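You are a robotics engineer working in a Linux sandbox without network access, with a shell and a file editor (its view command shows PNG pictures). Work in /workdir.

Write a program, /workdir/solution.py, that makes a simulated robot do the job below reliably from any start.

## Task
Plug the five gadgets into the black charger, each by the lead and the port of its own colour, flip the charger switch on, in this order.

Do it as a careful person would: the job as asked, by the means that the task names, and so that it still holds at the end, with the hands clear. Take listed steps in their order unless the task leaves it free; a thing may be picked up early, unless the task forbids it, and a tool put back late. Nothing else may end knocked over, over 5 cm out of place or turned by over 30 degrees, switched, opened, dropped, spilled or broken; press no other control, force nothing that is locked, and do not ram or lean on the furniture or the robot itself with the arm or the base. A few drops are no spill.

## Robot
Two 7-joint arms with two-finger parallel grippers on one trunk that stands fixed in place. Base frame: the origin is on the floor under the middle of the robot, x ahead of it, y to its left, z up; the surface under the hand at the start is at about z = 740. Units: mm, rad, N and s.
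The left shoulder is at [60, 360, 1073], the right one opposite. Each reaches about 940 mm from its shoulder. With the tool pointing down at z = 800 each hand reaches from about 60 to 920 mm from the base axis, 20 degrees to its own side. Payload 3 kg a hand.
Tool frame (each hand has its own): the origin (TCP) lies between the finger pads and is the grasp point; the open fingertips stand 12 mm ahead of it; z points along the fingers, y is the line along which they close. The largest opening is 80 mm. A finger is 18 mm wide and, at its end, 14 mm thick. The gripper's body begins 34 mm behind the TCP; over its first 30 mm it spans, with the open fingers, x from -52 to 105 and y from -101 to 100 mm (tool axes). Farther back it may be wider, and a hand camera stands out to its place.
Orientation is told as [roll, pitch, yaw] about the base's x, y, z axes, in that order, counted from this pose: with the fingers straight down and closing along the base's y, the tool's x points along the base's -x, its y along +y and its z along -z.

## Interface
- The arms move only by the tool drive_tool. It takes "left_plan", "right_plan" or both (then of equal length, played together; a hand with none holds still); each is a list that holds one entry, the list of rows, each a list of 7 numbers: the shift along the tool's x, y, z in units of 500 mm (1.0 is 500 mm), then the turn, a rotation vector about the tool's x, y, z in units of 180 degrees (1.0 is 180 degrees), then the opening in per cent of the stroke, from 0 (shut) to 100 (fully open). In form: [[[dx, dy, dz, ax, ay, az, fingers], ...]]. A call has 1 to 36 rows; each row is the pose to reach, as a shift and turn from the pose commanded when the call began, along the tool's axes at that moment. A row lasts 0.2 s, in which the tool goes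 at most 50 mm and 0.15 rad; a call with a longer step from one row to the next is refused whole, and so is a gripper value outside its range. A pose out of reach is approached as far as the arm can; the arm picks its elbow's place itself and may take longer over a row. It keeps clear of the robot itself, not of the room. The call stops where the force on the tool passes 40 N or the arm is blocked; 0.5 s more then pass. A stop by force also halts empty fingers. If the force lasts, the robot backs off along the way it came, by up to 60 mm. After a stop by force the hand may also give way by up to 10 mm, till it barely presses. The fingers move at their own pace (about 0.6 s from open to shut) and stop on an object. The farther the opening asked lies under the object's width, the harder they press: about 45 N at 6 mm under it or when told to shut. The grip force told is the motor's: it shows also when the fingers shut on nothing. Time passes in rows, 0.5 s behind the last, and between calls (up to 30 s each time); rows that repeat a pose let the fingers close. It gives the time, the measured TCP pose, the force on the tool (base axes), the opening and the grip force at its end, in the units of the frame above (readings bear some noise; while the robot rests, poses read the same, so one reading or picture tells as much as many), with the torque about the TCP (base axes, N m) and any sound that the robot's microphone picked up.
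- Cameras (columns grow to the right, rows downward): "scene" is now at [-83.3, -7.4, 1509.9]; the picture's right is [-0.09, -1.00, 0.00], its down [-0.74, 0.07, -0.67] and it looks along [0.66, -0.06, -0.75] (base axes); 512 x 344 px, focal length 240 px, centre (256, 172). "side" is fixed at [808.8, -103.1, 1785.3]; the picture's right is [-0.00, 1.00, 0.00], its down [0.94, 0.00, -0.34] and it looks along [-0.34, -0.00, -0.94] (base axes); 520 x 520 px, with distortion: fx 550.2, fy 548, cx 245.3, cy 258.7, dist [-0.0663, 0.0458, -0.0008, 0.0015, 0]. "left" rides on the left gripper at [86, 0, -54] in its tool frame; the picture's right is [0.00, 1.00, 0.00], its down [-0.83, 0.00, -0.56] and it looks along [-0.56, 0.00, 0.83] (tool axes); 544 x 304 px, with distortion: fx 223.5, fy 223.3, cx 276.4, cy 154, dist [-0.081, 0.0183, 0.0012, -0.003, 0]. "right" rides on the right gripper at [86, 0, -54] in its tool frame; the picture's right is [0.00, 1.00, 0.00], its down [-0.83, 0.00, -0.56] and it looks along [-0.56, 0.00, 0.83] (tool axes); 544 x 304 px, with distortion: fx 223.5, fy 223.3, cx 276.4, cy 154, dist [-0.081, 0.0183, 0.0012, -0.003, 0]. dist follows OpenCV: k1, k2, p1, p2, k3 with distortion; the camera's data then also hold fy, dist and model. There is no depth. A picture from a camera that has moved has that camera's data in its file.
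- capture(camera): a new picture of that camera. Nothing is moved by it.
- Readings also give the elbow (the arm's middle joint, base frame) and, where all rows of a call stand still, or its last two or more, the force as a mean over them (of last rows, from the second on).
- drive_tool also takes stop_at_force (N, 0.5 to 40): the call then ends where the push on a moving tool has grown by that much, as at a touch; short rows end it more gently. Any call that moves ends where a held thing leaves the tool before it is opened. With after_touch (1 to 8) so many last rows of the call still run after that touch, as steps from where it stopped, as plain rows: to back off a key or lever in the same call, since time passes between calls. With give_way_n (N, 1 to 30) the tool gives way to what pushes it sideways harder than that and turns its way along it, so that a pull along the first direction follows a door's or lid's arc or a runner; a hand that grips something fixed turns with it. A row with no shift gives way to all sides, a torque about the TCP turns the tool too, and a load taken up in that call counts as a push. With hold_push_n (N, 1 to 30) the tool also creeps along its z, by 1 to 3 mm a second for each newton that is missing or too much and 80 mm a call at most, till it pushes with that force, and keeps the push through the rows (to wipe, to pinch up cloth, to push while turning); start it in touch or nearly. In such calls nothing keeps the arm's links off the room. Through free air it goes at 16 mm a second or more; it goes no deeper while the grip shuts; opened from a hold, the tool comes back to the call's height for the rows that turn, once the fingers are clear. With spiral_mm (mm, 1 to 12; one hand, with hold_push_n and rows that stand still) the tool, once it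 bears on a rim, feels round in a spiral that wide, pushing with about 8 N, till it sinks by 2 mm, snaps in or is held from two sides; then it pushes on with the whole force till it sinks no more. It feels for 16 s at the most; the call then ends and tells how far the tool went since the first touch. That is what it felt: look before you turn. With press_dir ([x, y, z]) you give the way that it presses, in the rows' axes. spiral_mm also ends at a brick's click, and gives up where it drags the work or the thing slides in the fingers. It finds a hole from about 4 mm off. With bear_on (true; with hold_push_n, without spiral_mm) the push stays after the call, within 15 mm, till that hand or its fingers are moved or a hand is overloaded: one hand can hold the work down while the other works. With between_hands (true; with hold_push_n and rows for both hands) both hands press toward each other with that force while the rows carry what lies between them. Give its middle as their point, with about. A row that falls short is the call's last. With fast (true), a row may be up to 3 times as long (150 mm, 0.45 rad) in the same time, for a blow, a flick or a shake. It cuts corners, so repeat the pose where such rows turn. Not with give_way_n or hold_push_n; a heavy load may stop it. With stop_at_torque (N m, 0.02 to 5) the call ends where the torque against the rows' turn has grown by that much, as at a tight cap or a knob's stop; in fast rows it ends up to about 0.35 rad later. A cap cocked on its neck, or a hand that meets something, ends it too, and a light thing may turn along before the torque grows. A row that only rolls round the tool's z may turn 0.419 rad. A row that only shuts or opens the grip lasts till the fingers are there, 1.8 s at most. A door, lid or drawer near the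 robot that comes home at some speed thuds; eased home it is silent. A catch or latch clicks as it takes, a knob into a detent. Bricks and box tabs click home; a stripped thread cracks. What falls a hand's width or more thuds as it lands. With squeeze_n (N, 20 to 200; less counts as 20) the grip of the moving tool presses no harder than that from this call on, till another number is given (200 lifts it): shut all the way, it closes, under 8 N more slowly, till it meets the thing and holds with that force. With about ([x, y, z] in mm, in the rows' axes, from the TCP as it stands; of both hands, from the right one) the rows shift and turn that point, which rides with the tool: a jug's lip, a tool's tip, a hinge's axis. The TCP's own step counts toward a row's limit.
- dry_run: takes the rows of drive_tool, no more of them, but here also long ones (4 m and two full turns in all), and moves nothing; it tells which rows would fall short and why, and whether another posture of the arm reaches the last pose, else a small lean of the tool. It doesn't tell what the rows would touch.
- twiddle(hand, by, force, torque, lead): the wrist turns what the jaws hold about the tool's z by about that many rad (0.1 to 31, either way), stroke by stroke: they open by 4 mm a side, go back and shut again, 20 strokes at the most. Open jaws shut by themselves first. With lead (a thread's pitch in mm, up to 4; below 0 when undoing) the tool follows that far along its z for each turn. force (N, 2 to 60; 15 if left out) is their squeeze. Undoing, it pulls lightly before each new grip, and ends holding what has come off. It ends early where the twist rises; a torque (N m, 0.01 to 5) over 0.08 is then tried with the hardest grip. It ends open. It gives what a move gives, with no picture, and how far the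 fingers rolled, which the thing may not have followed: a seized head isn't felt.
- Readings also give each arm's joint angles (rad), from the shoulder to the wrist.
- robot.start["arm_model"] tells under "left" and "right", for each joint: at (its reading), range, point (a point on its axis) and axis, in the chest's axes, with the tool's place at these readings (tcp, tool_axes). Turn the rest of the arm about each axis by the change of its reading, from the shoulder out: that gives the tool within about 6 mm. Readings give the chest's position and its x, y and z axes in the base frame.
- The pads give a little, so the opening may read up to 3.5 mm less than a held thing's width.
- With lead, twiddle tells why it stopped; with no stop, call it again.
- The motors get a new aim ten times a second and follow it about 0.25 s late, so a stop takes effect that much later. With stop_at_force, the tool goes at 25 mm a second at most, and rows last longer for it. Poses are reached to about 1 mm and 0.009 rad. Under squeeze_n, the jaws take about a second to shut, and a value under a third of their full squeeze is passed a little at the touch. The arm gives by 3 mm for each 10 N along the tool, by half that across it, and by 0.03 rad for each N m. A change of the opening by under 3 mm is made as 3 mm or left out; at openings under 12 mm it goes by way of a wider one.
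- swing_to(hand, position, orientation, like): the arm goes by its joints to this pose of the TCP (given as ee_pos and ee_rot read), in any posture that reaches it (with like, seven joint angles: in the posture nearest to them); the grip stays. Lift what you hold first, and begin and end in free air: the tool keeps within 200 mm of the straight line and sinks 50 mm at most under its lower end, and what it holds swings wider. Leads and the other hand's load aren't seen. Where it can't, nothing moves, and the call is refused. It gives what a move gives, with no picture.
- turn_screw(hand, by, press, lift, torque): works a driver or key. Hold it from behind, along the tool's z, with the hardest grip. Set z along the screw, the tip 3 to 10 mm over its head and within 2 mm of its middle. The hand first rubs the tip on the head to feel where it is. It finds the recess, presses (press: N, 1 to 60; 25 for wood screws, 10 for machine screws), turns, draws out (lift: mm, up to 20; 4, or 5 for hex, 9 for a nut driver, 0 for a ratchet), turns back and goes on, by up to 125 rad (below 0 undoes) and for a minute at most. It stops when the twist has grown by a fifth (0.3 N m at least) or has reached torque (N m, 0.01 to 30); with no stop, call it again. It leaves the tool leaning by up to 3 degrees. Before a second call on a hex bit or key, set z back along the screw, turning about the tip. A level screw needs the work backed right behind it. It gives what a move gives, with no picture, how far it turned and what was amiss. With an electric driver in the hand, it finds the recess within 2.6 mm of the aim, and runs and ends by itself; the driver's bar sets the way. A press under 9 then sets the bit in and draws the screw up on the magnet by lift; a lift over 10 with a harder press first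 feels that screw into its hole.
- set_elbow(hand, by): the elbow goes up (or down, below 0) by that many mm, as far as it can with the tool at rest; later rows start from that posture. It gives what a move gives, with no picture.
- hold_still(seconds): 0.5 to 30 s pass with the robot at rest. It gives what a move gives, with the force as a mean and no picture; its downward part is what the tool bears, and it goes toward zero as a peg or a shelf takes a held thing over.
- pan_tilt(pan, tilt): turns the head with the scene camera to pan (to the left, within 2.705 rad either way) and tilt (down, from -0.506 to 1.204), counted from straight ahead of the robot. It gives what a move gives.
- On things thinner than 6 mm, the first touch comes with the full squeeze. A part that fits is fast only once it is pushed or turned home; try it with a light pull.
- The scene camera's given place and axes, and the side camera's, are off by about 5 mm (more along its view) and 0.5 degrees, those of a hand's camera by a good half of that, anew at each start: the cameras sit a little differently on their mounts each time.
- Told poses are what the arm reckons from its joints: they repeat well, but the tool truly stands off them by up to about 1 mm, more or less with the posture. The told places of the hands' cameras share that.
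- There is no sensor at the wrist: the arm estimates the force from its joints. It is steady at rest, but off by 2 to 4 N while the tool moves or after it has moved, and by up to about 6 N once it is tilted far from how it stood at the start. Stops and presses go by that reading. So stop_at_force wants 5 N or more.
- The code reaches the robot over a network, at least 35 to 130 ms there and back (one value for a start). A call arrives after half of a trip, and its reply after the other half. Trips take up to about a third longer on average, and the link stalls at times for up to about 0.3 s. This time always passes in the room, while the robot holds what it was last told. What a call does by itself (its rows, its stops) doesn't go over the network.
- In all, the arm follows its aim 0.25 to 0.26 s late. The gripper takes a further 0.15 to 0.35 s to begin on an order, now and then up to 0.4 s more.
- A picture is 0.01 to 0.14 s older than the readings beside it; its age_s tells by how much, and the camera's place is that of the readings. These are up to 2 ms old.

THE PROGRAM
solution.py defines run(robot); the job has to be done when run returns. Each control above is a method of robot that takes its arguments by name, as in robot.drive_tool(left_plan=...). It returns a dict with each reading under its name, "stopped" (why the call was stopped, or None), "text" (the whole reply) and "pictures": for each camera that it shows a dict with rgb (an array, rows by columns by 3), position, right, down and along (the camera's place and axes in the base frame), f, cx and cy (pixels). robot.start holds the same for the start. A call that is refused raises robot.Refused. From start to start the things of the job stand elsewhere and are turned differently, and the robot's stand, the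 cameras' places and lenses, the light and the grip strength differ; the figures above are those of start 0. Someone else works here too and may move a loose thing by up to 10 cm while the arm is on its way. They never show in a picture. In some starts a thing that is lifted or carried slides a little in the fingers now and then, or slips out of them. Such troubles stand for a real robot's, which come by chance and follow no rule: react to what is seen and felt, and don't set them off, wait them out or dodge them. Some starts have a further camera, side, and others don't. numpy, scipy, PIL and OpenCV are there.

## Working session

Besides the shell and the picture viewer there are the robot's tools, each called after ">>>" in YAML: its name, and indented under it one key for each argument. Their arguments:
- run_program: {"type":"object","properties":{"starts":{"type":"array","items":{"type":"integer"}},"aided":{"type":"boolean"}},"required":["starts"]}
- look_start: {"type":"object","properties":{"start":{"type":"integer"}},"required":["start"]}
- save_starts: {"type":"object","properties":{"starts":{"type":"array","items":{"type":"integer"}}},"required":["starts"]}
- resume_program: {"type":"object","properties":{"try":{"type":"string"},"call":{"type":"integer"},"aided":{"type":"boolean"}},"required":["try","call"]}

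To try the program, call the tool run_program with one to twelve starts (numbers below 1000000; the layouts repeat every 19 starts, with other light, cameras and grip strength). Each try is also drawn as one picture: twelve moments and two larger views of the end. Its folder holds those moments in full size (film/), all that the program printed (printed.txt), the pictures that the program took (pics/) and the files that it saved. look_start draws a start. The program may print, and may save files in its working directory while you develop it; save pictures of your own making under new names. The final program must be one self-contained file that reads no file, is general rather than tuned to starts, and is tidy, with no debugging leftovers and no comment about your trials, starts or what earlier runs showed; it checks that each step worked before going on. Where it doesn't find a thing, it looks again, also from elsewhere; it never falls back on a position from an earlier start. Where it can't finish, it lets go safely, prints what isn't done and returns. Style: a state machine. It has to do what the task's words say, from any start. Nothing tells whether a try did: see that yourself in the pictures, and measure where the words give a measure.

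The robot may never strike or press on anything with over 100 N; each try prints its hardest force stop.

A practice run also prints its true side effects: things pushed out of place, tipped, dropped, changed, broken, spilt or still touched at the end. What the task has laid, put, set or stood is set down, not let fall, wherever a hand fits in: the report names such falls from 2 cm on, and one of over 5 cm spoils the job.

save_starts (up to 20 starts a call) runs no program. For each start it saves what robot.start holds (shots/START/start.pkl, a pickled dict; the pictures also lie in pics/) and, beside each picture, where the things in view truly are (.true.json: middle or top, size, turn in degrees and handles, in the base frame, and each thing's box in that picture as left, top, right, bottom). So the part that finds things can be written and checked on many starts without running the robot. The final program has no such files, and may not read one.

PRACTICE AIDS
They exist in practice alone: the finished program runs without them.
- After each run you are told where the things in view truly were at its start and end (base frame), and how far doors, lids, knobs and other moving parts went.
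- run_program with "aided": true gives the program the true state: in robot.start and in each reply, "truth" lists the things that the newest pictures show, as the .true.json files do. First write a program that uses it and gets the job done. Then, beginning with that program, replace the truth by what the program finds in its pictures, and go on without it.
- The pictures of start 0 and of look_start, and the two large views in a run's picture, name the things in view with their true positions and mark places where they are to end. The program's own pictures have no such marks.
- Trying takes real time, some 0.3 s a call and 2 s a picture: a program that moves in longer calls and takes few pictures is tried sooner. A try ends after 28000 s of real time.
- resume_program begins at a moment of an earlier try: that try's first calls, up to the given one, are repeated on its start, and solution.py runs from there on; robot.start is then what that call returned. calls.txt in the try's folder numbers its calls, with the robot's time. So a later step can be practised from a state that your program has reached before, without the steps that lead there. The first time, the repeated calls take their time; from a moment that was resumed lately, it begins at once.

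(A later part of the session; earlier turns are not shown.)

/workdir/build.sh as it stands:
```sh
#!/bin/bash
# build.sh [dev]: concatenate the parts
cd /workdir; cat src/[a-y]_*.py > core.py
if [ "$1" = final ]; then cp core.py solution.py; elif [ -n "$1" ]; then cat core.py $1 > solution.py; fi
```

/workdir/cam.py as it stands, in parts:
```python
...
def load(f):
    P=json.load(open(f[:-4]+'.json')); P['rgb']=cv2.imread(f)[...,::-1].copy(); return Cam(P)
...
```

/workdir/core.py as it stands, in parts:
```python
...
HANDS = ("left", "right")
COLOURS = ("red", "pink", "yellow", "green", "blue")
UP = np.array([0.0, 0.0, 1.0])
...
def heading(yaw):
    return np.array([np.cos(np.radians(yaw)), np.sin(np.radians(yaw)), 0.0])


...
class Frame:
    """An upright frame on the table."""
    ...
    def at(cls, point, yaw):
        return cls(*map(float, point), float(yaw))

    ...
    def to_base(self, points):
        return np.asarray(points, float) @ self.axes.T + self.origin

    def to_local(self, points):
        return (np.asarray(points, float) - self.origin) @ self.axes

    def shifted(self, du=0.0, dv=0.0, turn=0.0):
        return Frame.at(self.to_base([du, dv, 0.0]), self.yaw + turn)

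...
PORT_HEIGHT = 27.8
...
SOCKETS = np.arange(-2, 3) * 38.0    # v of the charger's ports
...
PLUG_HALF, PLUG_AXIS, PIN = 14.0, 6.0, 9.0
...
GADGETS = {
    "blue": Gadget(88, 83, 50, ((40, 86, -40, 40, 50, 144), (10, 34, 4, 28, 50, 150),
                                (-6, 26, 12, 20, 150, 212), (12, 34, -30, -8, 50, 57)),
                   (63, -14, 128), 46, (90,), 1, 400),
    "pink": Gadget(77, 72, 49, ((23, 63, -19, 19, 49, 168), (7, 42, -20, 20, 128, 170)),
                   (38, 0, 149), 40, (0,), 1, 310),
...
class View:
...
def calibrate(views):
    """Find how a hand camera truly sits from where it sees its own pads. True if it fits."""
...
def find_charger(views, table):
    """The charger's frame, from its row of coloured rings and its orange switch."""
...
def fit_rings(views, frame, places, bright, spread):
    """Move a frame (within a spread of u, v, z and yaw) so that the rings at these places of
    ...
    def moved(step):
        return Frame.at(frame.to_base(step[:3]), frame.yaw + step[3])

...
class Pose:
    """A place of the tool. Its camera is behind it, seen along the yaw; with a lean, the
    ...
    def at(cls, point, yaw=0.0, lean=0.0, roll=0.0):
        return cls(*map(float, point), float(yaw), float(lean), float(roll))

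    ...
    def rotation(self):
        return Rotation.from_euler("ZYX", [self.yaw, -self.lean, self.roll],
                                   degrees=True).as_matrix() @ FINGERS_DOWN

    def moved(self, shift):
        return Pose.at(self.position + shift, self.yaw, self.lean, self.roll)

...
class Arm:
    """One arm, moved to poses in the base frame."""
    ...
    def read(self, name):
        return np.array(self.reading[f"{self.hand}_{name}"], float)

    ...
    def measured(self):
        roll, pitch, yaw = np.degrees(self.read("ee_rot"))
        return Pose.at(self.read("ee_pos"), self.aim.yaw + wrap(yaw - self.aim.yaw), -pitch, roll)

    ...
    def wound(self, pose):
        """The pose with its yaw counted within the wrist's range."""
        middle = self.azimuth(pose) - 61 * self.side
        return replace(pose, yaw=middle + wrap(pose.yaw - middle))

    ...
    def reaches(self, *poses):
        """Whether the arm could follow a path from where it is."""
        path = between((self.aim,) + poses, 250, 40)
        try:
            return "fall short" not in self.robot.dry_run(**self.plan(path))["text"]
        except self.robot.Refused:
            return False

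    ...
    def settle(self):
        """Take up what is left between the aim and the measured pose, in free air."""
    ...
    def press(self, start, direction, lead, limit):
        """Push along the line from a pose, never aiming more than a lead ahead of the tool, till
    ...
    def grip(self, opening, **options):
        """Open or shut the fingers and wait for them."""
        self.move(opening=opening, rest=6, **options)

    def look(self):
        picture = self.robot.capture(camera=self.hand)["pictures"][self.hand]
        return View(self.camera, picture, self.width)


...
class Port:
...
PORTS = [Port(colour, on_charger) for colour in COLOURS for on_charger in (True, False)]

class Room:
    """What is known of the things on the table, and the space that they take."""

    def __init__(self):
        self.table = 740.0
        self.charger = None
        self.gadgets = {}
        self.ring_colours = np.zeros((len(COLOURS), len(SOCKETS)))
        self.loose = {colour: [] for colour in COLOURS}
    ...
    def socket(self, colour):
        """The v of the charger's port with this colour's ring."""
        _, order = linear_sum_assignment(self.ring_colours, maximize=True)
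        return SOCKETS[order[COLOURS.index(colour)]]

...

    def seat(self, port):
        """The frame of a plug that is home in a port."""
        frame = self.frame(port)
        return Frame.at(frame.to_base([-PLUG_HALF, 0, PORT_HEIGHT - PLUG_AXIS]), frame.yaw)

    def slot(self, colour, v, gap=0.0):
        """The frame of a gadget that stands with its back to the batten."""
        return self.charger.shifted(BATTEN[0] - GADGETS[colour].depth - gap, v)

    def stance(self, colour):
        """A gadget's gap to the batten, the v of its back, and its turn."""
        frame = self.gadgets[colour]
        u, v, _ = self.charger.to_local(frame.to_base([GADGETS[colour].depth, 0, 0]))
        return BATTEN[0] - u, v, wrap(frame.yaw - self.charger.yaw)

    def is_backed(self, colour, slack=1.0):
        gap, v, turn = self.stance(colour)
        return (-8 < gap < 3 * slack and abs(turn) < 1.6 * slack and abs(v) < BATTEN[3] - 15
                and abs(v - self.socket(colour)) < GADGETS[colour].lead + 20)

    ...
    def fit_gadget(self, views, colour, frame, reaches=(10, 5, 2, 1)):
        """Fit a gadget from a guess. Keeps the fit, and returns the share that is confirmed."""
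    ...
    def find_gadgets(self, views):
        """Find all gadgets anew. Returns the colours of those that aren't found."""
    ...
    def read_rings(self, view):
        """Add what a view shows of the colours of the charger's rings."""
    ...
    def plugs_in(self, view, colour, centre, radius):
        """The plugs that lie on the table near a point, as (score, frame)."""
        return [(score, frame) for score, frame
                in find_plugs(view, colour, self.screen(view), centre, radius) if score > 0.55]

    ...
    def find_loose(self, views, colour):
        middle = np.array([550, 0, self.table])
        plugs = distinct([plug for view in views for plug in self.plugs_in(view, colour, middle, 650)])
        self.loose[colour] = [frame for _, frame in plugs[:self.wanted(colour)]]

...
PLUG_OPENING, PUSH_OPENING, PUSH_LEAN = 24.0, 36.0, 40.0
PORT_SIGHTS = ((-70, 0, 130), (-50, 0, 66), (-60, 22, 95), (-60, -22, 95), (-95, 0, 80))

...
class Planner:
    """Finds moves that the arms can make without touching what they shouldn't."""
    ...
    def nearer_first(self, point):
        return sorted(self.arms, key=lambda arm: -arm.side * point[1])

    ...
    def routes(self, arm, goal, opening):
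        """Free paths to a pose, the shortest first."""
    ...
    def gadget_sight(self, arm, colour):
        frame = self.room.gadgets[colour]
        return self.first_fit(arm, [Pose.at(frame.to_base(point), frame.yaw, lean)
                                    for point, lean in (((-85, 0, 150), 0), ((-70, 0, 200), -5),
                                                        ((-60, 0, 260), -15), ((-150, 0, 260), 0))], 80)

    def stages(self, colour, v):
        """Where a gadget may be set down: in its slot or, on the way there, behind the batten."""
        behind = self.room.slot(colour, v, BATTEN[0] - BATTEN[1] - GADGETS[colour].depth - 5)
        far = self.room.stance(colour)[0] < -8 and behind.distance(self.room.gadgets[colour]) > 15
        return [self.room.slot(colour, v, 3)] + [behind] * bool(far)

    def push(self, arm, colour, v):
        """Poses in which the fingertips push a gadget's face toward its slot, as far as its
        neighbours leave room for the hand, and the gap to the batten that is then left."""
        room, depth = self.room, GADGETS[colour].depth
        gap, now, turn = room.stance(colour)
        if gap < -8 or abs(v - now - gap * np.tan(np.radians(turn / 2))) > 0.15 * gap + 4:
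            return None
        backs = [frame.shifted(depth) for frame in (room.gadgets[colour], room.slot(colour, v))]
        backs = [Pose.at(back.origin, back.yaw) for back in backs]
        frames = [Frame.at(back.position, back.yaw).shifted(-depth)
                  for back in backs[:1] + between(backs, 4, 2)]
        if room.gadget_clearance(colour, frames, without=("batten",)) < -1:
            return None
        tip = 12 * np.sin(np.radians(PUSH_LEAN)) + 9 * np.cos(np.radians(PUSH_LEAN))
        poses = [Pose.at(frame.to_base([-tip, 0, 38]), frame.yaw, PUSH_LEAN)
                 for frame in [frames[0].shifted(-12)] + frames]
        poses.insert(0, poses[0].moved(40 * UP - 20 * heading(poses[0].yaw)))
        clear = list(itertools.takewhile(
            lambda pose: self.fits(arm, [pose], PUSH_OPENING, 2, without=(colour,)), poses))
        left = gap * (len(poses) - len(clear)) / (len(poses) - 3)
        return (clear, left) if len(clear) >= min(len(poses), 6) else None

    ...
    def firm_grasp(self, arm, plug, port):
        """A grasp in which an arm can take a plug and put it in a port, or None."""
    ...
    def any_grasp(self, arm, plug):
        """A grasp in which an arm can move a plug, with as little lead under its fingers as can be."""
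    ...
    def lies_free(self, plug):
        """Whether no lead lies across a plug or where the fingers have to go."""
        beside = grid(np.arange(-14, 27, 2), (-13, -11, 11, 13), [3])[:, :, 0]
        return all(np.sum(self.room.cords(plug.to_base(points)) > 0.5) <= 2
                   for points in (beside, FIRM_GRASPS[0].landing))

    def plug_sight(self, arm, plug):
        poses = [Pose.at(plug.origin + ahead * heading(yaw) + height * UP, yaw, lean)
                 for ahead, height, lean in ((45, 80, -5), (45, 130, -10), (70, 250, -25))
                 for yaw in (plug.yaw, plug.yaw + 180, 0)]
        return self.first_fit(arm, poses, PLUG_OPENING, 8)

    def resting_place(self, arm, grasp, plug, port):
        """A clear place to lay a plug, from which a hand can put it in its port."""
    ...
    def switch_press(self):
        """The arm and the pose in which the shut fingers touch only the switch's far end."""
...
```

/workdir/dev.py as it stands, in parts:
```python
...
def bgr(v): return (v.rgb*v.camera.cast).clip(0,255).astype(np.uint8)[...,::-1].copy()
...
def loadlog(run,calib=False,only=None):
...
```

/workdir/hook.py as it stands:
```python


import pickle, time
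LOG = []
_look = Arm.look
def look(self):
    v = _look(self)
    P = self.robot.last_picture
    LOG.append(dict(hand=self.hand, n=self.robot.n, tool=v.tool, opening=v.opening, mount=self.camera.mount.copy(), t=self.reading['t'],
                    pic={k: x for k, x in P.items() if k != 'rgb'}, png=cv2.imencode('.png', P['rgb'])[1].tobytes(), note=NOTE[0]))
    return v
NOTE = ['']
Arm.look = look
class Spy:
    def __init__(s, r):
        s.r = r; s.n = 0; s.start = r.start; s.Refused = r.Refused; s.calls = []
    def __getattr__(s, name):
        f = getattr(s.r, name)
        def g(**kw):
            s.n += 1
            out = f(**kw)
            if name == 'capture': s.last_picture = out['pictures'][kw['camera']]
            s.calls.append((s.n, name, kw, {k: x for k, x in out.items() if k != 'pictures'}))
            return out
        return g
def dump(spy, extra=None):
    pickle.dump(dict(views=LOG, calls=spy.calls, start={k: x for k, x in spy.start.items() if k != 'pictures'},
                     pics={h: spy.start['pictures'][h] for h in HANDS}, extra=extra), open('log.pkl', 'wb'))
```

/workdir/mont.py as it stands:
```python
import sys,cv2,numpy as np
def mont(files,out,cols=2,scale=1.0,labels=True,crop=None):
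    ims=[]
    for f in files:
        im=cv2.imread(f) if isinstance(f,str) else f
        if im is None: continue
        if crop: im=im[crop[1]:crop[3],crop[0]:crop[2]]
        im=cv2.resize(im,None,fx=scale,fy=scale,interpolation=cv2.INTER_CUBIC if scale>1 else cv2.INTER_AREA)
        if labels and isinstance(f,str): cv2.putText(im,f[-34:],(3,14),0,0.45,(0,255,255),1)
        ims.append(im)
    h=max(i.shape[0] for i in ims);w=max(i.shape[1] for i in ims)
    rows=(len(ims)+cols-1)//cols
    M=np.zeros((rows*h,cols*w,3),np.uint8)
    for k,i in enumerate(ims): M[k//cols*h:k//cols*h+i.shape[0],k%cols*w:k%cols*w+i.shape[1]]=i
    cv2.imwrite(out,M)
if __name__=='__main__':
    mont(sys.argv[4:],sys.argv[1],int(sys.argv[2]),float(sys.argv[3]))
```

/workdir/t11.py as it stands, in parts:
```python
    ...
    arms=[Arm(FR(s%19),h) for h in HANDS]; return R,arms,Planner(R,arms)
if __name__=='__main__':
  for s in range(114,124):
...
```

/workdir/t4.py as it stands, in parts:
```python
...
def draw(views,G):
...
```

```bash
cd /workdir; cat > src/i_job.py <<'E'


# --------------------------------------------------------------------------- the job

class Trouble(Exception):
    """A step didn't work; the hand lets go and the room is looked at anew."""


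class Job:
    """The state machine. Each state does its step, checks it, and returns the next state."""
    MAX_STEPS, MAX_SETBACKS = 250, 40

    def __init__(self, robot):
        self.robot, self.room = robot, Room()
        self.arms = [Arm(robot, hand) for hand in HANDS]
        self.plan = Planner(self.room, self.arms)
        self.arm = self.arms[0]
        self.setbacks = Counter()
        self.resting_height = None
        self.switched_on = False

    def run(self):
        state = self.survey
        for _ in range(self.MAX_STEPS):
            try:
                state = state()
            except (Trouble, self.robot.Refused) as trouble:
                state = self.setback("room", trouble, self.recover)
            if state is None or sum(self.setbacks.values()) > self.MAX_SETBACKS:
                break
        self.finish()

    def setback(self, subject, what, state):
        print(what)
        self.setbacks[subject] += 1
        return state

    # ---- moving about

    def move(self, *poses, **options):
        if not self.arm.move(*poses, **options):
            raise Trouble(f"The {self.arm.hand} hand was stopped on its way.")

    def go(self, goal, opening=None, step=45.0):
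        """Take the working arm to a pose on a free path."""
        if goal is None:
            raise Trouble("There is no room for the hand.")
        arm = self.arm
        for path in self.plan.routes(arm, goal, arm.opening if opening is None else opening):
            if arm.reaches(*path):
                return self.move(*path, opening=opening, step=step, rest=1)
        raise Trouble(f"The {arm.hand} hand has no free path.")

    def look_from(self, pose, opening=None, step=45.0):
        self.go(pose, opening, step)
        return self.arm.look()

    def park(self):
        pose = Pose(330, self.arm.side * 520, 1060)
        if self.arm.aim != pose:
            self.go(pose, 80)

    def work_with(self, arm):
        if arm is not self.arm:
            self.park()
            self.arm = arm

    def let_go(self):
        """Set down whatever the hand holds, open it and draw it back."""
        arm = self.arm
        if self.resting_height is not None and arm.width > 2:
            arm.move(replace(arm.aim, z=self.resting_height), step=4, stop_at_force=10)
        self.resting_height = None
        if arm.opening < arm.width + 5:
            arm.grip(PLUG_OPENING if arm.width < 20 else 80)
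        arm.move(arm.aim.moved(-45 * arm.aim.rotation[:, 2]), step=15)

    # ---- states: finding things

    def survey(self):
        """Find the charger and the gadgets, each time from somewhat different places."""
        room, views = self.room, []
        shift = min(self.setbacks["survey"], 1) * 50 * heading(137 * self.setbacks["survey"])
        for arm in (self.arm, *self.arms):
            self.arm = arm
            self.park()
        for arm in self.arms:
            self.work_with(arm)
            poses = (Pose(560, arm.side * 380, 1010), Pose(700, arm.side * 260, 1030, 0, -15),
                     Pose(560, arm.side * 250, 1030, 0, -35), Pose(580, arm.side * 30, 1010))
            own = [self.look_from(pose.moved(shift * [0.4, 1, 0]), 80) for pose in poses]
            if not (arm.camera.mount.any() or calibrate(own)):
                return self.setback("survey", "The fingers don't show clearly.", self.survey)
            views += own[1:]
        room.charger = room.charger or find_charger(views, room.table)
        if room.charger is None:
            return self.setback("survey", "The charger isn't found.", self.survey)
        if missing := room.find_gadgets(views):
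            return self.setback("survey", f"Gadgets not found: {', '.join(missing)}.", self.survey)
        for view in views:
            room.read_rings(view)
        return self.arrange

    def recover(self):
        self.let_go()
        return self.survey

    def sight_gadget(self, colour):
        """Look at a gadget from close by."""
        view = self.look_from(self.plan.gadget_sight(self.arm, colour), 80)
        if self.room.fit_gadget([view], colour, self.room.gadgets[colour]) < 0.4:
            raise Trouble(f"The {colour} gadget isn't where it was.")

    # ---- states: backing the gadgets

    def arrange(self):
        """Choose the next gadget to back against the batten, and the way to do it."""
        room, plan, slots = self.room, self.plan, self.plan.slots()
        todo = [(colour, arm) for colour in COLOURS if Port(colour, False) not in room.plugged
                and not (room.is_backed(colour) and abs(room.stance(colour)[1] - slots[colour]) < 6)
                for arm in plan.nearer_first(room.gadgets[colour].origin)]
        if not todo:
            return self.choose
        pushes = [(push[1] > 0, arm is not plan.nearer_first(room.gadgets[colour].origin)[0],
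                   arm is not self.arm, push[1] - room.stance(colour)[0], colour, arm)
                  for colour, arm in todo if (push := plan.push(arm, colour, slots[colour]))]
        if pushes:
            return partial(self.push, *min(pushes, key=lambda push: push[:4])[4:])
        for colour, arm in todo:
            if any(plan.carry(arm, colour, goal) for goal in plan.stages(colour, slots[colour])):
                return partial(self.carry, colour, arm)
        raise Trouble(f"The {todo[0][0]} gadget can't be brought to the batten.")

    def push(self, colour, arm):
        """Push a gadget back with the fingertips, which also turns it square."""
        self.work_with(arm)
        self.sight_gadget(colour)
        push = self.plan.push(arm, colour, self.plan.slots()[colour])
        if push is None:
            return self.arrange
        (above, start, *path), left = push
        self.go(above, PUSH_OPENING)
        path = [replace(pose, yaw=pose.yaw + arm.aim.yaw - above.yaw) for pose in [start] + path]
        forward = heading(path[-1].yaw)
        self.move(path[0], step=15)
        if arm.move(*path[1:-1], step=4, stop_at_force=18) and not left:
            arm.press(path[-1], forward, lead=3.5, limit=8)
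        here = arm.measured
        self.room.gadgets[colour] = Frame(here.x, here.y, self.room.table, here.yaw).shifted(PUSH_TIP)
        self.move(arm.aim.moved(-15 * forward), arm.aim.moved(40 * UP - 35 * forward), step=15)
        self.sight_gadget(colour)
        return self.arrange

    def carry(self, colour, arm):
        """Lift a gadget a little and set it down in or nearer to its slot."""
        plan, gadget = self.plan, GADGETS[colour]
        self.work_with(arm)
        self.sight_gadget(colour)
        goal, poses = next(((goal, poses) for goal in plan.stages(colour, plan.slots()[colour])
                            if (poses := plan.carry(arm, colour, goal))), (None, None))
        if poses is None:
            return self.arrange
        above, grip, *path, end = poses
        self.go(above, 80)
        self.move(grip, step=5, stop_at_force=10)
        arm.grip(0)
        if abs(arm.width - gadget.hold_width) > 8:
            raise Trouble(f"The fingers didn't get the {colour} gadget.")
        self.resting_height = grip.z
        self.move(path[0], step=8)
        self.move(*path[1:], step=8, stop_at_force=12)
        arm.move(end.moved(-2 * UP), step=3, stop_at_force=9)
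        self.resting_height = None
        self.room.gadgets[colour] = goal
        arm.grip(80)
        self.move(end.moved(45 * UP), step=15)
        self.sight_gadget(colour)
        return self.arrange

    # ---- states: plugging in

    def next_port(self, colour):
        return next((port for port in PORTS
                     if port.colour == colour and port not in self.room.plugged), None)

    def choose(self):
        """Look over the leads and choose the next plug, those near the gadgets first."""
        room, plan = self.room, self.plan
        ports = [port for port in map(self.next_port, COLOURS) if port]
        if not ports:
            return self.inspect
        shift = min(self.setbacks["leads"], 1) * 70 * heading(137 * self.setbacks["leads"])
        views = [self.look_from(Pose(room.charger.x - 140, y, room.table + 290, 0, -35).moved(shift))
                 for y in (self.arm.side * 260, self.arm.side * -110)]
        room.overviews += views
        options = []
        for port in ports:
            room.find_loose(views, port.colour)
            for plug in room.loose[port.colour]:
                cost = (150 * self.setbacks[port.colour] - room.charger.to_local(plug.origin)[0]
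                        + 80 * port.on_charger)
                for arm in plan.nearer_first(plug.origin):
                    if plan.firm_grasp(arm, plug, port):
                        options.append((cost, self.pick, port, plug, arm))
                    elif grasp := plan.any_grasp(arm, plug):
                        options.append((cost + 60 + 0.1 * grasp.turn, self.pick, port, plug, arm))
                    elif plan.rake(arm, plug):
                        options.append((cost + 200, self.rake, port, plug, arm))
        if not options:
            return self.setback("leads", "No plug shows where a hand can take it.", self.choose)
        return partial(*min(options, key=lambda option: option[0])[1:])

    def sight_plug(self, colour, plug):
        """Look at a plug from close by. Returns where it lies, or None."""
        view = self.look_from(self.plan.plug_sight(self.arm, plug), PLUG_OPENING)
        self.room.overviews.append(view)
        found = [frame for _, frame in self.room.plugs_in(view, colour, plug.origin, 60)]
        return min(found, key=plug.distance, default=None)

    def rake(self, port, plug, arm):
        """Draw a plug away from the gadgets, where the hand has no room to grip it."""
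        self.work_with(arm)
        plug = self.sight_plug(port.colour, plug)
        pose = plug and self.plan.rake(arm, plug)
        if pose:
            self.go(pose.moved(50 * UP), 0)
            arm.move(pose, step=3, stop_at_force=6)
            arm.move(arm.aim.moved([-100, 0, 0]), step=5, stop_at_force=15)
            self.move(arm.aim.moved(50 * UP), step=15)
        return self.setback(port.colour, f"A {port.colour} plug lay too near a gadget.", self.choose)

    def pick(self, port, plug, arm):
        """Take up a plug: for its port if it lies free and this hand gets there, else to lay it
        down where that is so."""
        plan, colour = self.plan, port.colour
        self.work_with(arm)
        plug = self.sight_plug(colour, plug)
        if plug is None:
            return self.setback(colour, f"The {colour} plug isn't where it was.", self.choose)
        firm = plan.lies_free(plug) and plan.firm_grasp(arm, plug, port)
        grasp = firm or plan.any_grasp(arm, plug)
        if grasp is None:
            return self.setback(colour, f"The hand can't take the {colour} plug.", self.choose)
        self.go(grasp.pose(plug).moved(50 * UP))
        pose = arm.wound(grasp.pose(plug))
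        self.move(pose.moved(8 * UP), step=15)
        arm.move(pose.moved(-3.5 * UP), step=1.5, rest=2, stop_at_force=10)
        floor = arm.measured.z + grasp.lift
        arm.move(replace(pose, z=floor), step=5)
        arm.grip(0)
        self.resting_height = floor + 1
        firm = firm and floor < pose.z + 2.5 and 10 < arm.width < 12
        if not (arm.move(pose.moved(55 * UP), step=15) and arm.width > 2):
            self.let_go()
            return self.setback(colour, f"The fingers didn't get the {colour} plug.", self.choose)
        return partial(self.insert, port, grasp) if firm else partial(self.lay, port, plug, grasp)

    def lay(self, port, plug, grasp):
        """Lay the held plug on a clear place, with its lead trailing behind it."""
        arm, plan = self.arm, self.plan
        place = plan.resting_place(arm, grasp, plug, port)
        if place is None:
            raise Trouble(f"There is no place to lay the {port.colour} plug.")
        self.go(grasp.pose(place.shifted(-50)).moved(45 * UP), step=25)
        pose = arm.wound(grasp.pose(place))
        self.move(pose.moved(12 * UP), step=15)
        arm.move(pose, step=3, stop_at_force=8)
        self.resting_height = None
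        self.let_go()
        self.setbacks[port, "laid"] += 0.25
        taker = next((taker for taker in plan.nearer_first(self.room.frame(port).origin)
                      if plan.firm_grasp(taker, place, port)), arm)
        return partial(self.pick, port, place, taker)

    def sight_port(self, port, lean):
        """The frame of a port, from its ring as the hand with the plug sees it, or None."""
        room, frame, views = self.room, self.room.frame(port), []
        places = SOCKETS - room.socket(port.colour) if port.on_charger else [0]
        for point in PORT_SIGHTS:
            views.append(self.look_from(Pose.at(frame.to_base(point), frame.yaw, lean), step=25))
            if not port.on_charger and len(views) == 1:
                seen = room.fit_gadget(views, port.colour, frame) > 0.3
                if not (seen and room.is_backed(port.colour, slack=2.5)):
                    return None
                frame = replace(room.frame(port), yaw=room.charger.yaw)
            if fit := fit_rings(views, frame, places, port.on_charger, (2, 3, 1, 0.01)):
                return fit
        return None

    def insert(self, port, grasp):
        """Put the held plug into its port and push it home."""
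        arm, room = self.arm, self.room
        frame = self.sight_port(port, grasp.lean)
        if frame is None:
            self.go(grasp.pose(room.frame(port).shifted(-170)).moved(45 * UP), step=25)
            raise Trouble(f"The ring of {port} isn't where it was.")
        forward, side = heading(frame.yaw), heading(frame.yaw + 90)
        home = arm.wound(grasp.pose(seat_in(frame)))
        for left, up in ((0, 0), (0, 2.5), (0, -2.5), (2.5, 0), (-2.5, 0)):
            line = home.moved(left * side + up * UP)
            self.move(line.moved(-(PIN + 6) * forward), step=10, rest=1)
            arm.settle()
            self.move(line.moved(-(PIN + 1) * forward), step=2)
            depth = arm.press(line, forward, lead=3.5, limit=8)
            if depth > 3.5 - PIN:
                depth = arm.press(line, forward, lead=6, limit=8)
                break
        else:
            self.move(home.moved(-40 * forward + 20 * UP), step=10)
            return self.setback(port.colour, f"The plug doesn't find {port}.",
                                partial(self.lay, port, room.frame(port).shifted(-150), grasp))
        arm.move(line.moved((depth + 0.5) * forward), step=2)
        self.resting_height = None
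        room.plugged.add(port)
        self.let_go()
        self.look_from(Pose.at(frame.to_base([-50, 0, 130]), frame.yaw, 0))
        self.look_from(Pose.at(frame.to_base([0, 0, 240]), frame.yaw, -20))
        return self.choose

    def inspect(self):
        return self.switch

    def switch(self):
        arm, pose = self.plan.switch_press()
        self.work_with(arm)
        sights = [Pose.at(self.room.charger.to_base(p), 0, l) for p, l in (((-60, -40, 130), 10), ((0, -50, 230), -10))]
        for s in sights: self.look_from(s, 80)
        self.go(pose.moved(30 * UP), 0)
        pose = arm.wound(pose)
        self.move(pose.moved(4 * UP), step=8)
        arm.press(pose, -UP, 3, 8)
        arm.press(pose, -UP, 6, 8)
        self.move(pose.moved(30 * UP), step=10)
        for s in sights: self.look_from(s, 80)
        self.switched_on = True
        return None

    def finish(self):
        """Let go, take the hands away and tell what isn't done."""
        try:
            if self.resting_height is not None:
                self.let_go()
            self.park()
        except (Trouble, self.robot.Refused) as trouble:
            print(trouble)
        undone = [f"{port} has no plug in it" for port in PORTS if port not in self.room.plugged]
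        undone += ["the charger isn't switched on"] * (not self.switched_on)
        print("Not done: " + "; ".join(undone) + "." if undone else "All is plugged in and on.")


def run(robot):
    Job(robot).run()
E
python - <<'E'
p='/workdir/src/h_plan.py'; s=open(p).read()
s=s.replace('''        tip = 12 * np.sin(np.radians(PUSH_LEAN)) + 9 * np.cos(np.radians(PUSH_LEAN))
        poses = [Pose.at(frame.to_base([-tip, 0, 38])''','''        poses = [Pose.at(frame.to_base([-PUSH_TIP, 0, 38])''')
s=s.replace("PORT_SIGHTS =","PUSH_TIP = 12 * np.sin(np.radians(PUSH_LEAN)) + 9 * np.cos(np.radians(PUSH_LEAN))\nPORT_SIGHTS =")
open(p,'w').write(s)
p='/workdir/src/g_room.py'; s=open(p).read()
a=s.index("    def seat(self"); b=s.index("    def slot(self")
s=s[:a]+'''    def seat(self, port):
        return seat_in(self.frame(port))

'''+s[b:]
s=s.replace('''class Room:''','''def seat_in(frame):
    """The frame of a plug that is home in the port with this frame."""
    return Frame.at(frame.to_base([-PLUG_HALF, 0, PORT_HEIGHT - PLUG_AXIS]), frame.yaw)


class Room:''')
open(p,'w').write(s)
E
cat > d2.py <<'E'
#HOOK
STATES=[]
def _wrap(name):
    f=getattr(Job,name)
    def g(self,*a):
        NOTE[0]=name+' '+' '.join(x.hand if isinstance(x,Arm) else str(x) if isinstance(x,(str,Port)) else str([round(k) for k in astuple(x)]) for x in a)
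        R=self.room
        STATES.append(dict(n=self.robot.n,note=NOTE[0],t=max(x.reading['t'] for x in self.arms),wall=time.time()-T0,charger=R.charger and astuple(R.charger),gadgets={c:astuple(f) for c,f in R.gadgets.items()},plugged=[astuple(p) for p in R.plugged],rings=R.ring_colours.copy(),loose={c:[astuple(f) for f in l] for c,l in R.loose.items()}))
        if STOP(self,name): return None
        return f(self,*a)
    setattr(Job,name,g)
T0=time.time()
for _n in [n for n in 'survey recover arrange push carry choose rake pick lay insert inspect switch confirm reseat'.split() if hasattr(Job,n)]: _wrap(_n)
_print=print
def print(*a): STATES.append(dict(n=SPY[0].n,note='!! '+' '.join(map(str,a)),t=0,wall=time.time()-T0)); _print(SPY[0].n,*a)
SPY=[None]
def STOP(job,name): return #STOP
def run(robot):
    SPY[0]=spy=Spy(robot)
    try: Job(spy).run()
    finally: dump(spy,STATES)
E
cat > mk.sh <<'E'
#!/bin/bash
# mk.sh [stop condition]: dev build with logging
cd /workdir; ./build.sh
python - "$1" <<'P'
import sys
s=open('d2.py').read().replace('#HOOK',open('hook.py').read()).replace('#STOP',sys.argv[1] or 'False')
open('solution.py','w').write(open('core.py').read()+s)
P
python -c "import ast;ast.parse(open('solution.py').read())"
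E
chmod +x mk.sh; ./mk.sh "len(job.room.plugged)>=2 or sum(job.setbacks.values())>3"; grep -n "dry_run" -A3 runs/006_start0/printed.txt | head; grep -i "short\|reach" runs/00[2-8]*/printed.txt | cut -c1-330 | head -8; python -m pyflakes core.py 2>&1 | head
```

```text
runs/006_start0/printed.txt:{'stopped': None, 'text': 'left hand would fall short: row 1, 2, 3, 4, 5, 6 (row 1: the arm would meet the other arm; short by 6.0 mm and 0.0 rad; no clear posture reaches the last pose from here)', 'left hand would fall short': 'row 1, 2, 3, 4, 5, 6 (row 1: the arm would meet the other arm; short by 
runs/006_start0/printed.txt:{'stopped': None, 'text': 'left hand would fall short: row 4, 5, 6, 7, 8, 9, 10, 11, 12, 13, 14, 15, 16, 17 (row 4: the arm would meet the other arm; short by 3.0 mm and 0.14 rad; another posture of the arm reaches the last pose)', 'left hand would fall short': 'row 4, 5, 6, 7, 8, 9, 10, 11, 12, 13, 1
runs/006_start0/printed.txt:{'stopped': None, 'text': 'left hand would fall short: row 4, 5, 6, 7, 8, 9 (row 4: the arm would meet the other arm; short by 3.0 mm and 0.087 rad; no clear posture reaches the last pose from here; it does with the tool turned by [-0.122, -0.209, -0.105] rad about the base axes)', 'left hand would fa
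python3.13: No module named pyflakes
```

>>> run_program:
  starts: [0,1,3,7]

```text
start 0: the program ran to its end; ended at 361 s after 274 calls; force stops 0; side effects: none; picture: runs/010_start0/film.png
truly, at the start (base frame, mm): green lead middle [464.0, 207.0, 742.0]; green plug middle [389.0, 91.0, 746.0], turned -114.0 degrees; green plug middle [427.0, 74.0, 746.0], turned -141.0 degrees; red lead middle [560.0, 144.0, 743.0]; red plug middle [475.0, 4.0, 746.0], turned 163.0 degrees; red plug middle [510.0, -11.0, 746.0], turned -156.0 degrees; yellow lead middle [592.0, 22.0, 744.0]; yellow plug middle [591.0, -109.0, 746.0], turned -167.0 degrees; yellow plug middle [632.0, -106.0, 746.0], turned 178.0 degrees; blue lead middle [436.0, -293.0, 742.0]; blue plug middle [430.0, -145.0, 746.0], turned 44.0 degrees; blue plug middle [472.0, -150.0, 746.0], turned 70.0 degrees; pink lead middle [519.0, -335.0, 742.0]; pink plug middle [512.0, -212.0, 746.0], turned 58.0 degrees; pink plug middle [553.0, -217.0, 746.0], turned 52.0 degrees; charger switch middle [707.0, -120.0, 797.0], turned to -9.0 degrees (shut -9.0, open 9.0)
truly, at the end (base frame, mm): green lead middle [464.0, 207.0, 742.0]; green plug middle [389.0, 91.0, 746.0], turned -114.0 degrees; green plug middle [427.0, 74.0, 746.0], turned -141.0 degrees; red lead middle [561.0, 143.0, 743.0]; red plug middle [475.0, 4.0, 746.0], turned 163.0 degrees; red plug middle [511.0, -11.0, 746.0], turned -111.0 degrees; yellow lead middle [563.0, 20.0, 743.0]; yellow plug middle [526.0, -109.0, 746.0], turned 162.0 degrees; yellow plug middle [539.0, -106.0, 746.0], turned 156.0 degrees; blue lead middle [436.0, -293.0, 742.0]; blue plug middle [430.0, -145.0, 746.0], turned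 44.0 degrees; blue plug middle [472.0, -150.0, 746.0], turned -121.0 degrees; pink lead middle [510.0, -82.0, 744.0]; pink plug middle [485.0, -207.0, 746.0], turned -47.0 degrees; pink plug middle [409.0, -20.0, 747.0], turned 156.0 degrees; charger switch middle [707.0, -120.0, 797.0], turned to -9.0 degrees (shut -9.0, open 9.0)
truly, parts that move: charger switch turns from -9 (shut) to 9 (open) degrees: -9 at the start, -9 to -9 on the way, -9 at the end
166 The fingers didn't get the yellow plug.
225 The plug doesn't find the pink port of the charger.
271 The left hand has no free path.
274 Not done: the red port of the charger has no plug in it; the red gadget has no plug in it; the pink port of the charger has no plug in it; the pink gadget has no plug in it; the yellow port of the charger has no plug in it; the yellow gadget has no plug in it; the green port of the charger has no plug in it; the green gadget has no plug in it; the blue port of the charger has no plug in it; the blue gadget has no plug in it; the charger isn't switched on.

start 1: the program ran to its end; ended at 1735 s after 1559 calls; force stops 1, the hardest at 40 N; side effects: none; picture: runs/010_start1/film.png
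truly, at the start (base frame, mm): green lead middle [412.0, 244.0, 742.0]; green plug middle [353.0, 119.0, 746.0], turned -107.0 degrees; green plug middle [393.0, 107.0, 746.0], turned -134.0 degrees; red lead middle [506.0, 321.0, 742.0]; red plug middle [465.0, 176.0, 746.0], turned -112.0 degrees; red plug middle [501.0, 156.0, 746.0], turned -164.0 degrees; yellow lead middle [549.0, 181.0, 742.0]; yellow plug middle [544.0, 45.0, 746.0], turned 83.0 degrees; yellow plug middle [581.0, 64.0, 746.0], turned -100.0 degrees; blue lead middle [494.0, -105.0, 746.0]; blue plug middle [440.0, 30.0, 746.0], turned -64.0 degrees; blue plug middle [481.0, 40.0, 746.0], turned 115.0 degrees; pink lead middle [455.0, -154.0, 742.0]; pink plug middle [485.0, -34.0, 746.0], turned -100.0 degrees; pink plug middle [523.0, -51.0, 746.0], turned 159.0 degrees; charger switch middle [707.0, -20.0, 797.0], turned to -9.0 degrees (shut -9.0, open 9.0)
truly, at the end (base frame, mm): green lead middle [412.0, 244.0, 742.0]; green plug middle [353.0, 119.0, 746.0], turned -107.0 degrees; green plug middle [393.0, 107.0, 746.0], turned -134.0 degrees; red lead middle [506.0, 321.0, 742.0]; red plug middle [465.0, 176.0, 746.0], turned -112.0 degrees; red plug middle [501.0, 156.0, 746.0], turned -164.0 degrees; yellow lead middle [549.0, 181.0, 742.0]; yellow plug middle [544.0, 45.0, 746.0], turned 83.0 degrees; yellow plug middle [581.0, 64.0, 746.0], turned -100.0 degrees; blue lead middle [494.0, -105.0, 746.0]; blue plug middle [440.0, 30.0, 746.0], turned -64.0 degrees; blue plug middle [481.0, 40.0, 746.0], turned 115.0 degrees; pink lead middle [455.0, -154.0, 742.0]; pink plug middle [485.0, -34.0, 746.0], turned -100.0 degrees; pink plug middle [523.0, -51.0, 746.0], turned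 159.0 degrees; charger switch middle [707.0, -20.0, 797.0], turned to -9.0 degrees (shut -9.0, open 9.0)
truly, parts that move: charger switch turns from -9 (shut) to 9 (open) degrees: -9 at the start, -9 to -9 on the way, -9 at the end
72 The left hand was stopped on its way.
1559 Not done: the red port of the charger has no plug in it; the red gadget has no plug in it; the pink port of the charger has no plug in it; the pink gadget has no plug in it; the yellow port of the charger has no plug in it; the yellow gadget has no plug in it; the green port of the charger has no plug in it; the green gadget has no plug in it; the blue port of the charger has no plug in it; the blue gadget has no plug in it; the charger isn't switched on.

start 3: the program ran to its end; ended at 344 s after 301 calls; force stops 0; side effects: none; picture: runs/010_start3/film.png
truly, at the start (base frame, mm): green lead middle [420.0, 155.0, 742.0]; green plug middle [375.0, 24.0, 746.0], turned -100.0 degrees; green plug middle [417.0, 17.0, 746.0], turned -127.0 degrees; red lead middle [512.0, 284.0, 742.0]; red plug middle [450.0, 133.0, 746.0], turned -150.0 degrees; red plug middle [491.0, 122.0, 746.0], turned -91.0 degrees; yellow lead middle [585.0, 206.0, 742.0]; yellow plug middle [579.0, 76.0, 746.0], turned -120.0 degrees; yellow plug middle [621.0, 75.0, 746.0], turned 164.0 degrees; blue lead middle [405.0, -236.0, 742.0]; blue plug middle [438.0, -91.0, 746.0], turned 29.0 degrees; blue plug middle [477.0, -107.0, 746.0], turned 55.0 degrees; pink lead middle [557.0, -171.0, 742.0]; pink plug middle [562.0, -48.0, 746.0], turned 53.0 degrees; pink plug middle [603.0, -57.0, 746.0], turned 47.0 degrees; charger switch middle [707.0, -70.0, 797.0], turned to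 -9.0 degrees (shut -9.0, open 9.0)
truly, at the end (base frame, mm): green lead middle [420.0, 155.0, 742.0]; green plug middle [375.0, 24.0, 746.0], turned -100.0 degrees; green plug middle [417.0, 17.0, 746.0], turned -127.0 degrees; red lead middle [512.0, 284.0, 742.0]; red plug middle [450.0, 133.0, 746.0], turned -150.0 degrees; red plug middle [491.0, 122.0, 746.0], turned -91.0 degrees; yellow lead middle [585.0, 206.0, 742.0]; yellow plug middle [579.0, 76.0, 746.0], turned -120.0 degrees; yellow plug middle [621.0, 75.0, 746.0], turned 164.0 degrees; blue lead middle [405.0, -236.0, 742.0]; blue plug middle [438.0, -91.0, 746.0], turned 29.0 degrees; blue plug middle [477.0, -107.0, 746.0], turned 55.0 degrees; pink lead middle [557.0, -171.0, 742.0]; pink plug middle [562.0, -48.0, 746.0], turned 53.0 degrees; pink plug middle [603.0, -57.0, 746.0], turned 47.0 degrees; charger switch middle [707.0, -70.0, 797.0], turned to -9.0 degrees (shut -9.0, open 9.0)
truly, parts that move: charger switch turns from -9 (shut) to 9 (open) degrees: -9 at the start, -9 to -9 on the way, -9 at the end
188 The yellow gadget can't be brought to the batten.
224 The yellow gadget can't be brought to the batten.
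260 The yellow gadget can't be brought to the batten.
299 The yellow gadget can't be brought to the batten.
301 Not done: the red port of the charger has no plug in it; the red gadget has no plug in it; the pink port of the charger has no plug in it; the pink gadget has no plug in it; the yellow port of the charger has no plug in it; the yellow gadget has no plug in it; the green port of the charger has no plug in it; the green gadget has no plug in it; the blue port of the charger has no plug in it; the blue gadget has no plug in it; the charger isn't switched on.

start 7: the program ran to its end; ended at 486 s after 382 calls; force stops 0; side effects: charge mirror tipped; picture: runs/010_start7/film.png
truly, at the start (base frame, mm): green lead middle [472.0, 127.0, 742.0]; green plug middle [455.0, -10.0, 746.0], turned -88.0 degrees; green plug middle [497.0, -9.0, 746.0], turned -115.0 degrees; red lead middle [545.0, 119.0, 743.0]; red plug middle [548.0, -45.0, 746.0], turned -138.0 degrees; red plug middle [589.0, -38.0, 746.0], turned -88.0 degrees; yellow lead middle [603.0, 78.0, 743.0]; yellow plug middle [670.0, -37.0, 746.0], turned -144.0 degrees; yellow plug middle [702.0, -11.0, 746.0], turned -145.0 degrees; blue lead middle [556.0, -283.0, 744.0]; blue plug middle [488.0, -151.0, 746.0], turned 22.0 degrees; blue plug middle [528.0, -138.0, 746.0], turned 38.0 degrees; pink lead middle [597.0, -301.0, 743.0]; pink plug middle [596.0, -173.0, 746.0], turned 178.0 degrees; pink plug middle [638.0, -191.0, 746.0], turned -176.0 degrees; charger switch middle [807.0, -120.0, 797.0], turned to -9.0 degrees (shut -9.0, open 9.0)
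truly, at the end (base frame, mm): green lead middle [472.0, 127.0, 742.0]; green plug middle [455.0, -10.0, 746.0], turned -88.0 degrees; green plug middle [497.0, -9.0, 746.0], turned -115.0 degrees; red lead middle [545.0, 119.0, 743.0]; red plug middle [548.0, -45.0, 746.0], turned -138.0 degrees; red plug middle [589.0, -38.0, 746.0], turned -88.0 degrees; yellow lead middle [603.0, 78.0, 743.0]; yellow plug middle [670.0, -37.0, 746.0], turned -144.0 degrees; yellow plug middle [702.0, -11.0, 746.0], turned -145.0 degrees; blue lead middle [556.0, -283.0, 744.0]; blue plug middle [488.0, -151.0, 746.0], turned 22.0 degrees; blue plug middle [528.0, -138.0, 746.0], turned 38.0 degrees; pink lead middle [597.0, -301.0, 743.0]; pink plug middle [596.0, -173.0, 746.0], turned 178.0 degrees; pink plug middle [638.0, -191.0, 746.0], turned -176.0 degrees; charger switch middle [807.0, -120.0, 797.0], turned to -9.0 degrees (shut -9.0, open 9.0)
truly, parts that move: charger switch turns from -9 (shut) to 9 (open) degrees: -9 at the start, -9 to -9 on the way, -9 at the end
230 The red gadget isn't where it was.
266 Gadgets not found: red.
319 The red gadget isn't where it was.
380 The right hand was stopped on its way.
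382 Not done: the red port of the charger has no plug in it; the red gadget has no plug in it; the pink port of the charger has no plug in it; the pink gadget has no plug in it; the yellow port of the charger has no plug in it; the yellow gadget has no plug in it; the green port of the charger has no plug in it; the green gadget has no plug in it; the blue port of the charger has no plug in it; the blue gadget has no plug in it; the charger isn't switched on.
```

```bash
cd /workdir; cat > tl.py <<'E'
import sys,glob,pickle,numpy as np
def find(r): return sorted(glob.glob(f'runs/*{r}'))[-1]
def tl(r,a=0,b=99999):
    L=pickle.load(open(find(r)+'/log.pkl','rb')); 
    print(' | '.join(f"{s['n']} {s['note'].replace(' port of the charger','C').replace(' gadget','G').replace('the ','').replace(', 740','').replace(', ',',')}" for s in L['extra'] if a<=s['n']<=b and s['note'].strip() not in('arrange','choose'))[:int(sys.argv[4]) if len(sys.argv)>4 else 2500], 'wall',round(L['extra'][-1]['wall']))
def calls(r,a,b):
    L=pickle.load(open(find(r)+'/log.pkl','rb'))
    for n,name,kw,o in L['calls']:
        if a<=n<=b:
            if name=='drive_tool':
                h='left' if 'left_plan' in kw else 'right'; rows=kw[h+'_plan'][0]
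                print(n,h[0],len(rows),o[h+'_ee_pos'],np.degrees(o[h+'_ee_rot']).round(1),'F',o[h+'_contact_force'],'w',o[h+'_grip_width'],(o['stopped'] or '')[:75])
            elif name=='dry_run' and 'fall short' in o['text']: print(n,o['text'][:200])
            elif name=='capture': print(n,'cap')
if __name__=='__main__':
    if sys.argv[1]=='c': calls(sys.argv[2],int(sys.argv[3]),int(sys.argv[4]))
    else: tl(sys.argv[1],*map(int,sys.argv[2:4]))
E
cat > vw.py <<'E'
# vw.py run n-list|a-b [cols] [scale] : logged views, upright
from dev import *
from tl import find
import sys
def sel(spec):
    r=[tuple(map(int,p.split('-'))) for p in spec.split(',')]
    return lambda i,x: any(p[0]<=x['n']<=p[-1] for p in r)
def state_room(L,n):
    s=[s for s in L['extra'] if s['n']<=n and 'gadgets' in s][-1]; R=Room()
    R.charger=s['charger'] and Frame(*s['charger']); R.gadgets={c:Frame(*f) for c,f in s['gadgets'].items()}; R.plugged={Port(*p) for p in s['plugged']}; R.ring_colours=s['rings']; R.loose={c:[Frame(*f) for f in l] for c,l in s['loose'].items()}
    return R
def lab(v,im=None):
    im=(bgr(v) if im is None else im)[::-1,::-1].copy(); cv2.putText(im,f'{v.n} {v.note[:44]}',(3,im.shape[0]-8),0,0.5,(0,255,255),1); return im
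if __name__=='__main__':
    L=loadlog(find(sys.argv[1]),only=sel(sys.argv[2]))
    mont([lab(v) for v in L['V']],'v/a.png',int(sys.argv[3]) if len(sys.argv)>3 else 3,float(sys.argv[4]) if len(sys.argv)>4 else 0.8); print(len(L['V']))
E
python tl.py 010_start0; python tl.py 010_start1 0 200; python tl.py 010_start3;  python tl.py 010_start7; python tl.py c 010_start0 38 58
```

```text
0 survey  | 34 push green right | 49 push red right | 62 push red right | 75 push red right | 88 push red right | 101 push red right | 114 push blue left | 133 push pink left | 154 pick yellowC [633,-107,-82] left | 166 !! The fingers didn't get yellow plug. | 173 pick pinkC [554,-218,83] right | 185 insert pinkC [24,0,0,-5,1] | 225 !! The plug doesn't find pinkC. | 225 lay pinkC [513,26,0] [24,0,0,-5,1] | 231 pick pinkC [528,-65,0] left | 243 lay pinkC [513,-57,57] [15,0,180,4,1] | 249 pick pinkC [453,-50,35] left | 261 lay pinkC [452,-49,71] [15,0,180,-3,1] | 267 pick pinkC [408,-20,35] left | 271 !! The left hand has no free path. | 271 recover  | 274 !! Not done: redC has no plug in it; redG has no plug in it; pinkC has no plug in it; pinkG has no plug in it; yellowC has no plug in it; yellowG has no plug in it; greenC has no plug in it; greenG has no plug in it; blueC has no plug in it; blueG has no plug in it; charger isn't switched on. wall 297
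0 survey  | 34 push red right | 50 push green right | 64 push blue left | 72 !! The left hand was stopped on its way. | 72 recover  | 74 survey  | 108 push green right | 121 push blue left | 137 push pink left | 150 push blue left | 162 push blue left | 174 push blue left | 186 push blue left | 198 push blue left wall 1107
0 survey  | 34 push red right | 47 push green right | 60 push red right | 73 push red right | 86 push red right | 99 push red right | 111 push red right | 124 push red right | 137 push red right | 149 push pink left | 162 push blue left | 175 push pink left | 188 !! The yellowG can't be brought to batten. | 188 recover  | 190 survey  | 224 !! The yellowG can't be brought to batten. | 224 recover  | 226 survey  | 260 !! The yellowG can't be brought to batten. | 260 recover  | 262 survey  | 296 carry yellow right | 299 !! The yellowG can't be brought to batten. | 299 recover  | 301 !! Not done: redC has no plug in it; redG has no plug in it; pinkC has no plug in it; pinkG has no plug in it; yellowC has no plug in it; yellowG has no plug in it; greenC has no plug in it; greenG has no plug in it; blueC has no plug in it; blueG has no plug in it; charger isn't switched on. wall 215
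0 survey  | 34 push pink left | 50 push blue left | 64 push yellow right | 77 push yellow right | 88 push yellow right | 99 push yellow right | 110 push yellow right | 121 push yellow right | 132 push yellow right | 143 push yellow right | 154 push yellow right | 165 push yellow right | 176 push yellow right | 187 push green right | 200 push yellow right | 213 carry red right | 230 !! The redG isn't where it was. | 230 recover  | 232 survey  | 266 !! Gadgets not found: red. | 266 survey  | 300 push pink left | 314 carry red right | 319 !! The redG isn't where it was. | 319 recover  | 321 survey  | 355 push pink left | 369 push red right | 374 carry green right | 380 !! The right hand was stopped on its way. | 380 recover  | 382 !! Not done: redC has no plug in it; redG has no plug in it; pinkC has no plug in it; pinkG has no plug in it; yellowC has no plug in it; yellowG has no plug in it; greenC has no plug in it; greenG has no plug in it; blueC has no plug in it; blueG has no plug in it; charger isn't switched on. wall 341
39 r 9 [589.9, -357.9, 818.2] [ -0.2 -39.8  14.5] F [0.3, 0.0, -0.5] w 36.0 
40 r 3 [609.1, -353.0, 777.7] [ -0.2 -39.8  14.5] F [-0.2, -0.6, 1.5] w 36.0 
41 r 22 [653.7, -326.4, 777.8] [ -0.1 -39.9   2. ] F [-3.3, -1.6, -0.7] w 36.0 
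42 r 1 [655.7, -325.0, 778.1] [ -0.1 -39.9   1.5] F [-2.9, -0.6, -0.1] w 36.0 
43 r 4 [658.4, -323.0, 778.9] [ -0.1 -39.8   0.3] F [-3.6, -0.2, 0.0] w 36.0 
44 r 3 [659.0, -323.0, 777.7] [ -0.2 -39.7   0.2] F [-9.2, -0.8, 0.9] w 36.0 
45 r 2 [659.0, -323.0, 777.7] [ -0.2 -39.7   0.1] F [-9.2, -1.0, 0.9] w 36.0 
46 r 5 [627.5, -322.5, 818.7] [ -0.1 -40.   -0.1] F [0.4, 0.4, -1.8] w 36.0 
48 r 9 [589.1, -323.4, 889.8] [0.1 0.  0.1] F [-0.3, 0.7, 0.3] w 80.0 
49 cap
51 r 6 [566.7, -445.7, 889.8] [ 0.2  0.  -7.7] F [1.6, -0.3, -0.7] w 80.0 
52 cap
54 r 9 [603.4, -452.6, 817.8] [  0.  -39.9  -4.4] F [0.6, 0.1, 1.4] w 36.0 
55 r 3 [622.9, -453.9, 777.3] [  0.  -39.8  -4.3] F [0.7, -0.6, 1.2] w 36.0 
56 r 9 [652.6, -462.6, 777.5] [  0.  -40.   -0.7] F [-2.1, 0.2, 0.7] w 36.0 
57 r 3 [655.0, -463.5, 778.7] [ -0.1 -39.9  -0.1] F [-2.2, 0.5, 0.0] w 36.0 
58 r 3 [655.0, -464.4, 777.9] [ -0.2 -39.7   0. ] F [-10.5, 0.6, 0.9] w 36.0 
```

```bash
cd /workdir; cat > t14.py <<'E'
from vw import *
from t4 import draw
ims=[]
for run,spec in (('010_start0','49,52,62,65'),('010_start3','47,60,63'),('010_start7','77,80,216,230'),('010_start1','67,137,153')):
    L=loadlog(find(run),only=sel(spec))
    for v in L['V']:
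        R=state_room(L,v.n); c=v.note.split()[1]; b=np.round(R.stance(c),1)
        q=R.fit_gadget([v],c,R.gadgets[c]); print(run,v.n,c,b,np.round(R.stance(c),1),round(q,2),v.camera.mount)
        ims.append(lab(v,draw([v],{c:R.gadgets[c]})[0]))
mont(ims,'v/a.png',3,0.95)
E
python t14.py
```

```text
010_start0 49 green [   0.9 -277.3   -0.2] [   1.2 -278.4   -1.1] 0.84 [-0.64 -3.9  -4.08  0.   -0.03 -0.  ]
010_start0 52 red [  20.8 -417.5   -7.7] [  22.1 -412.6   -4.5] 0.95 [-0.64 -3.9  -4.08  0.   -0.03 -0.  ]
010_start0 62 red [   3.4 -413.7   -1.4] [   3.4 -413.7   -1.4] 0.91 [-0.64 -3.9  -4.08  0.   -0.03 -0.  ]
010_start0 65 red [   3.4 -413.7   -1.4] [   3.  -411.9    0.2] 0.94 [-0.64 -3.9  -4.08  0.   -0.03 -0.  ]
010_start3 47 red [   3.2 -401.9    0.1] [   3.2 -401.9    0.1] 0.82 [-0.84  0.09 -1.79  0.   -0.   -0.18]
010_start3 60 green [   1.2 -285.1    0.1] [   1.2 -285.1    0.1] 0.88 [-0.84  0.09 -1.79  0.   -0.   -0.18]
010_start3 63 red [   3.2 -401.9    0.1] [   2.4 -404.1   -2.1] 0.66 [-0.84  0.09 -1.79  0.   -0.   -0.18]
010_start7 77 yellow [  40.1 -161.8    5.6] [  40.1 -161.8    5.6] 0.84 [ 1.46 -2.13 -0.9   0.    0.02  0.29]
010_start7 80 yellow [  40.1 -161.8    5.6] [  40.8 -161.6    5.9] 0.81 [ 1.46 -2.13 -0.9   0.    0.02  0.29]
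010_start7 216 red [-135.3 -305.    -8.5] [-133.1 -306.    -6.7] 0.97 [ 1.46 -2.13 -0.9   0.    0.02  0.29]
010_start7 230 red [   3.  -349.1    0. ] [   3.  -349.1    0. ] 0.0 [ 1.46 -2.13 -0.9   0.    0.02  0.29]
010_start1 137 blue [  5.1 299.5   0.9] [  5.  299.2   0.6] 1.0 [-3.82  1.77  6.58  0.    0.02 -0.27]
010_start1 153 blue [  5.1 299.5   0.9] [  5.  299.    0.8] 1.0 [-3.82  1.77  6.58  0.    0.02 -0.27]
```

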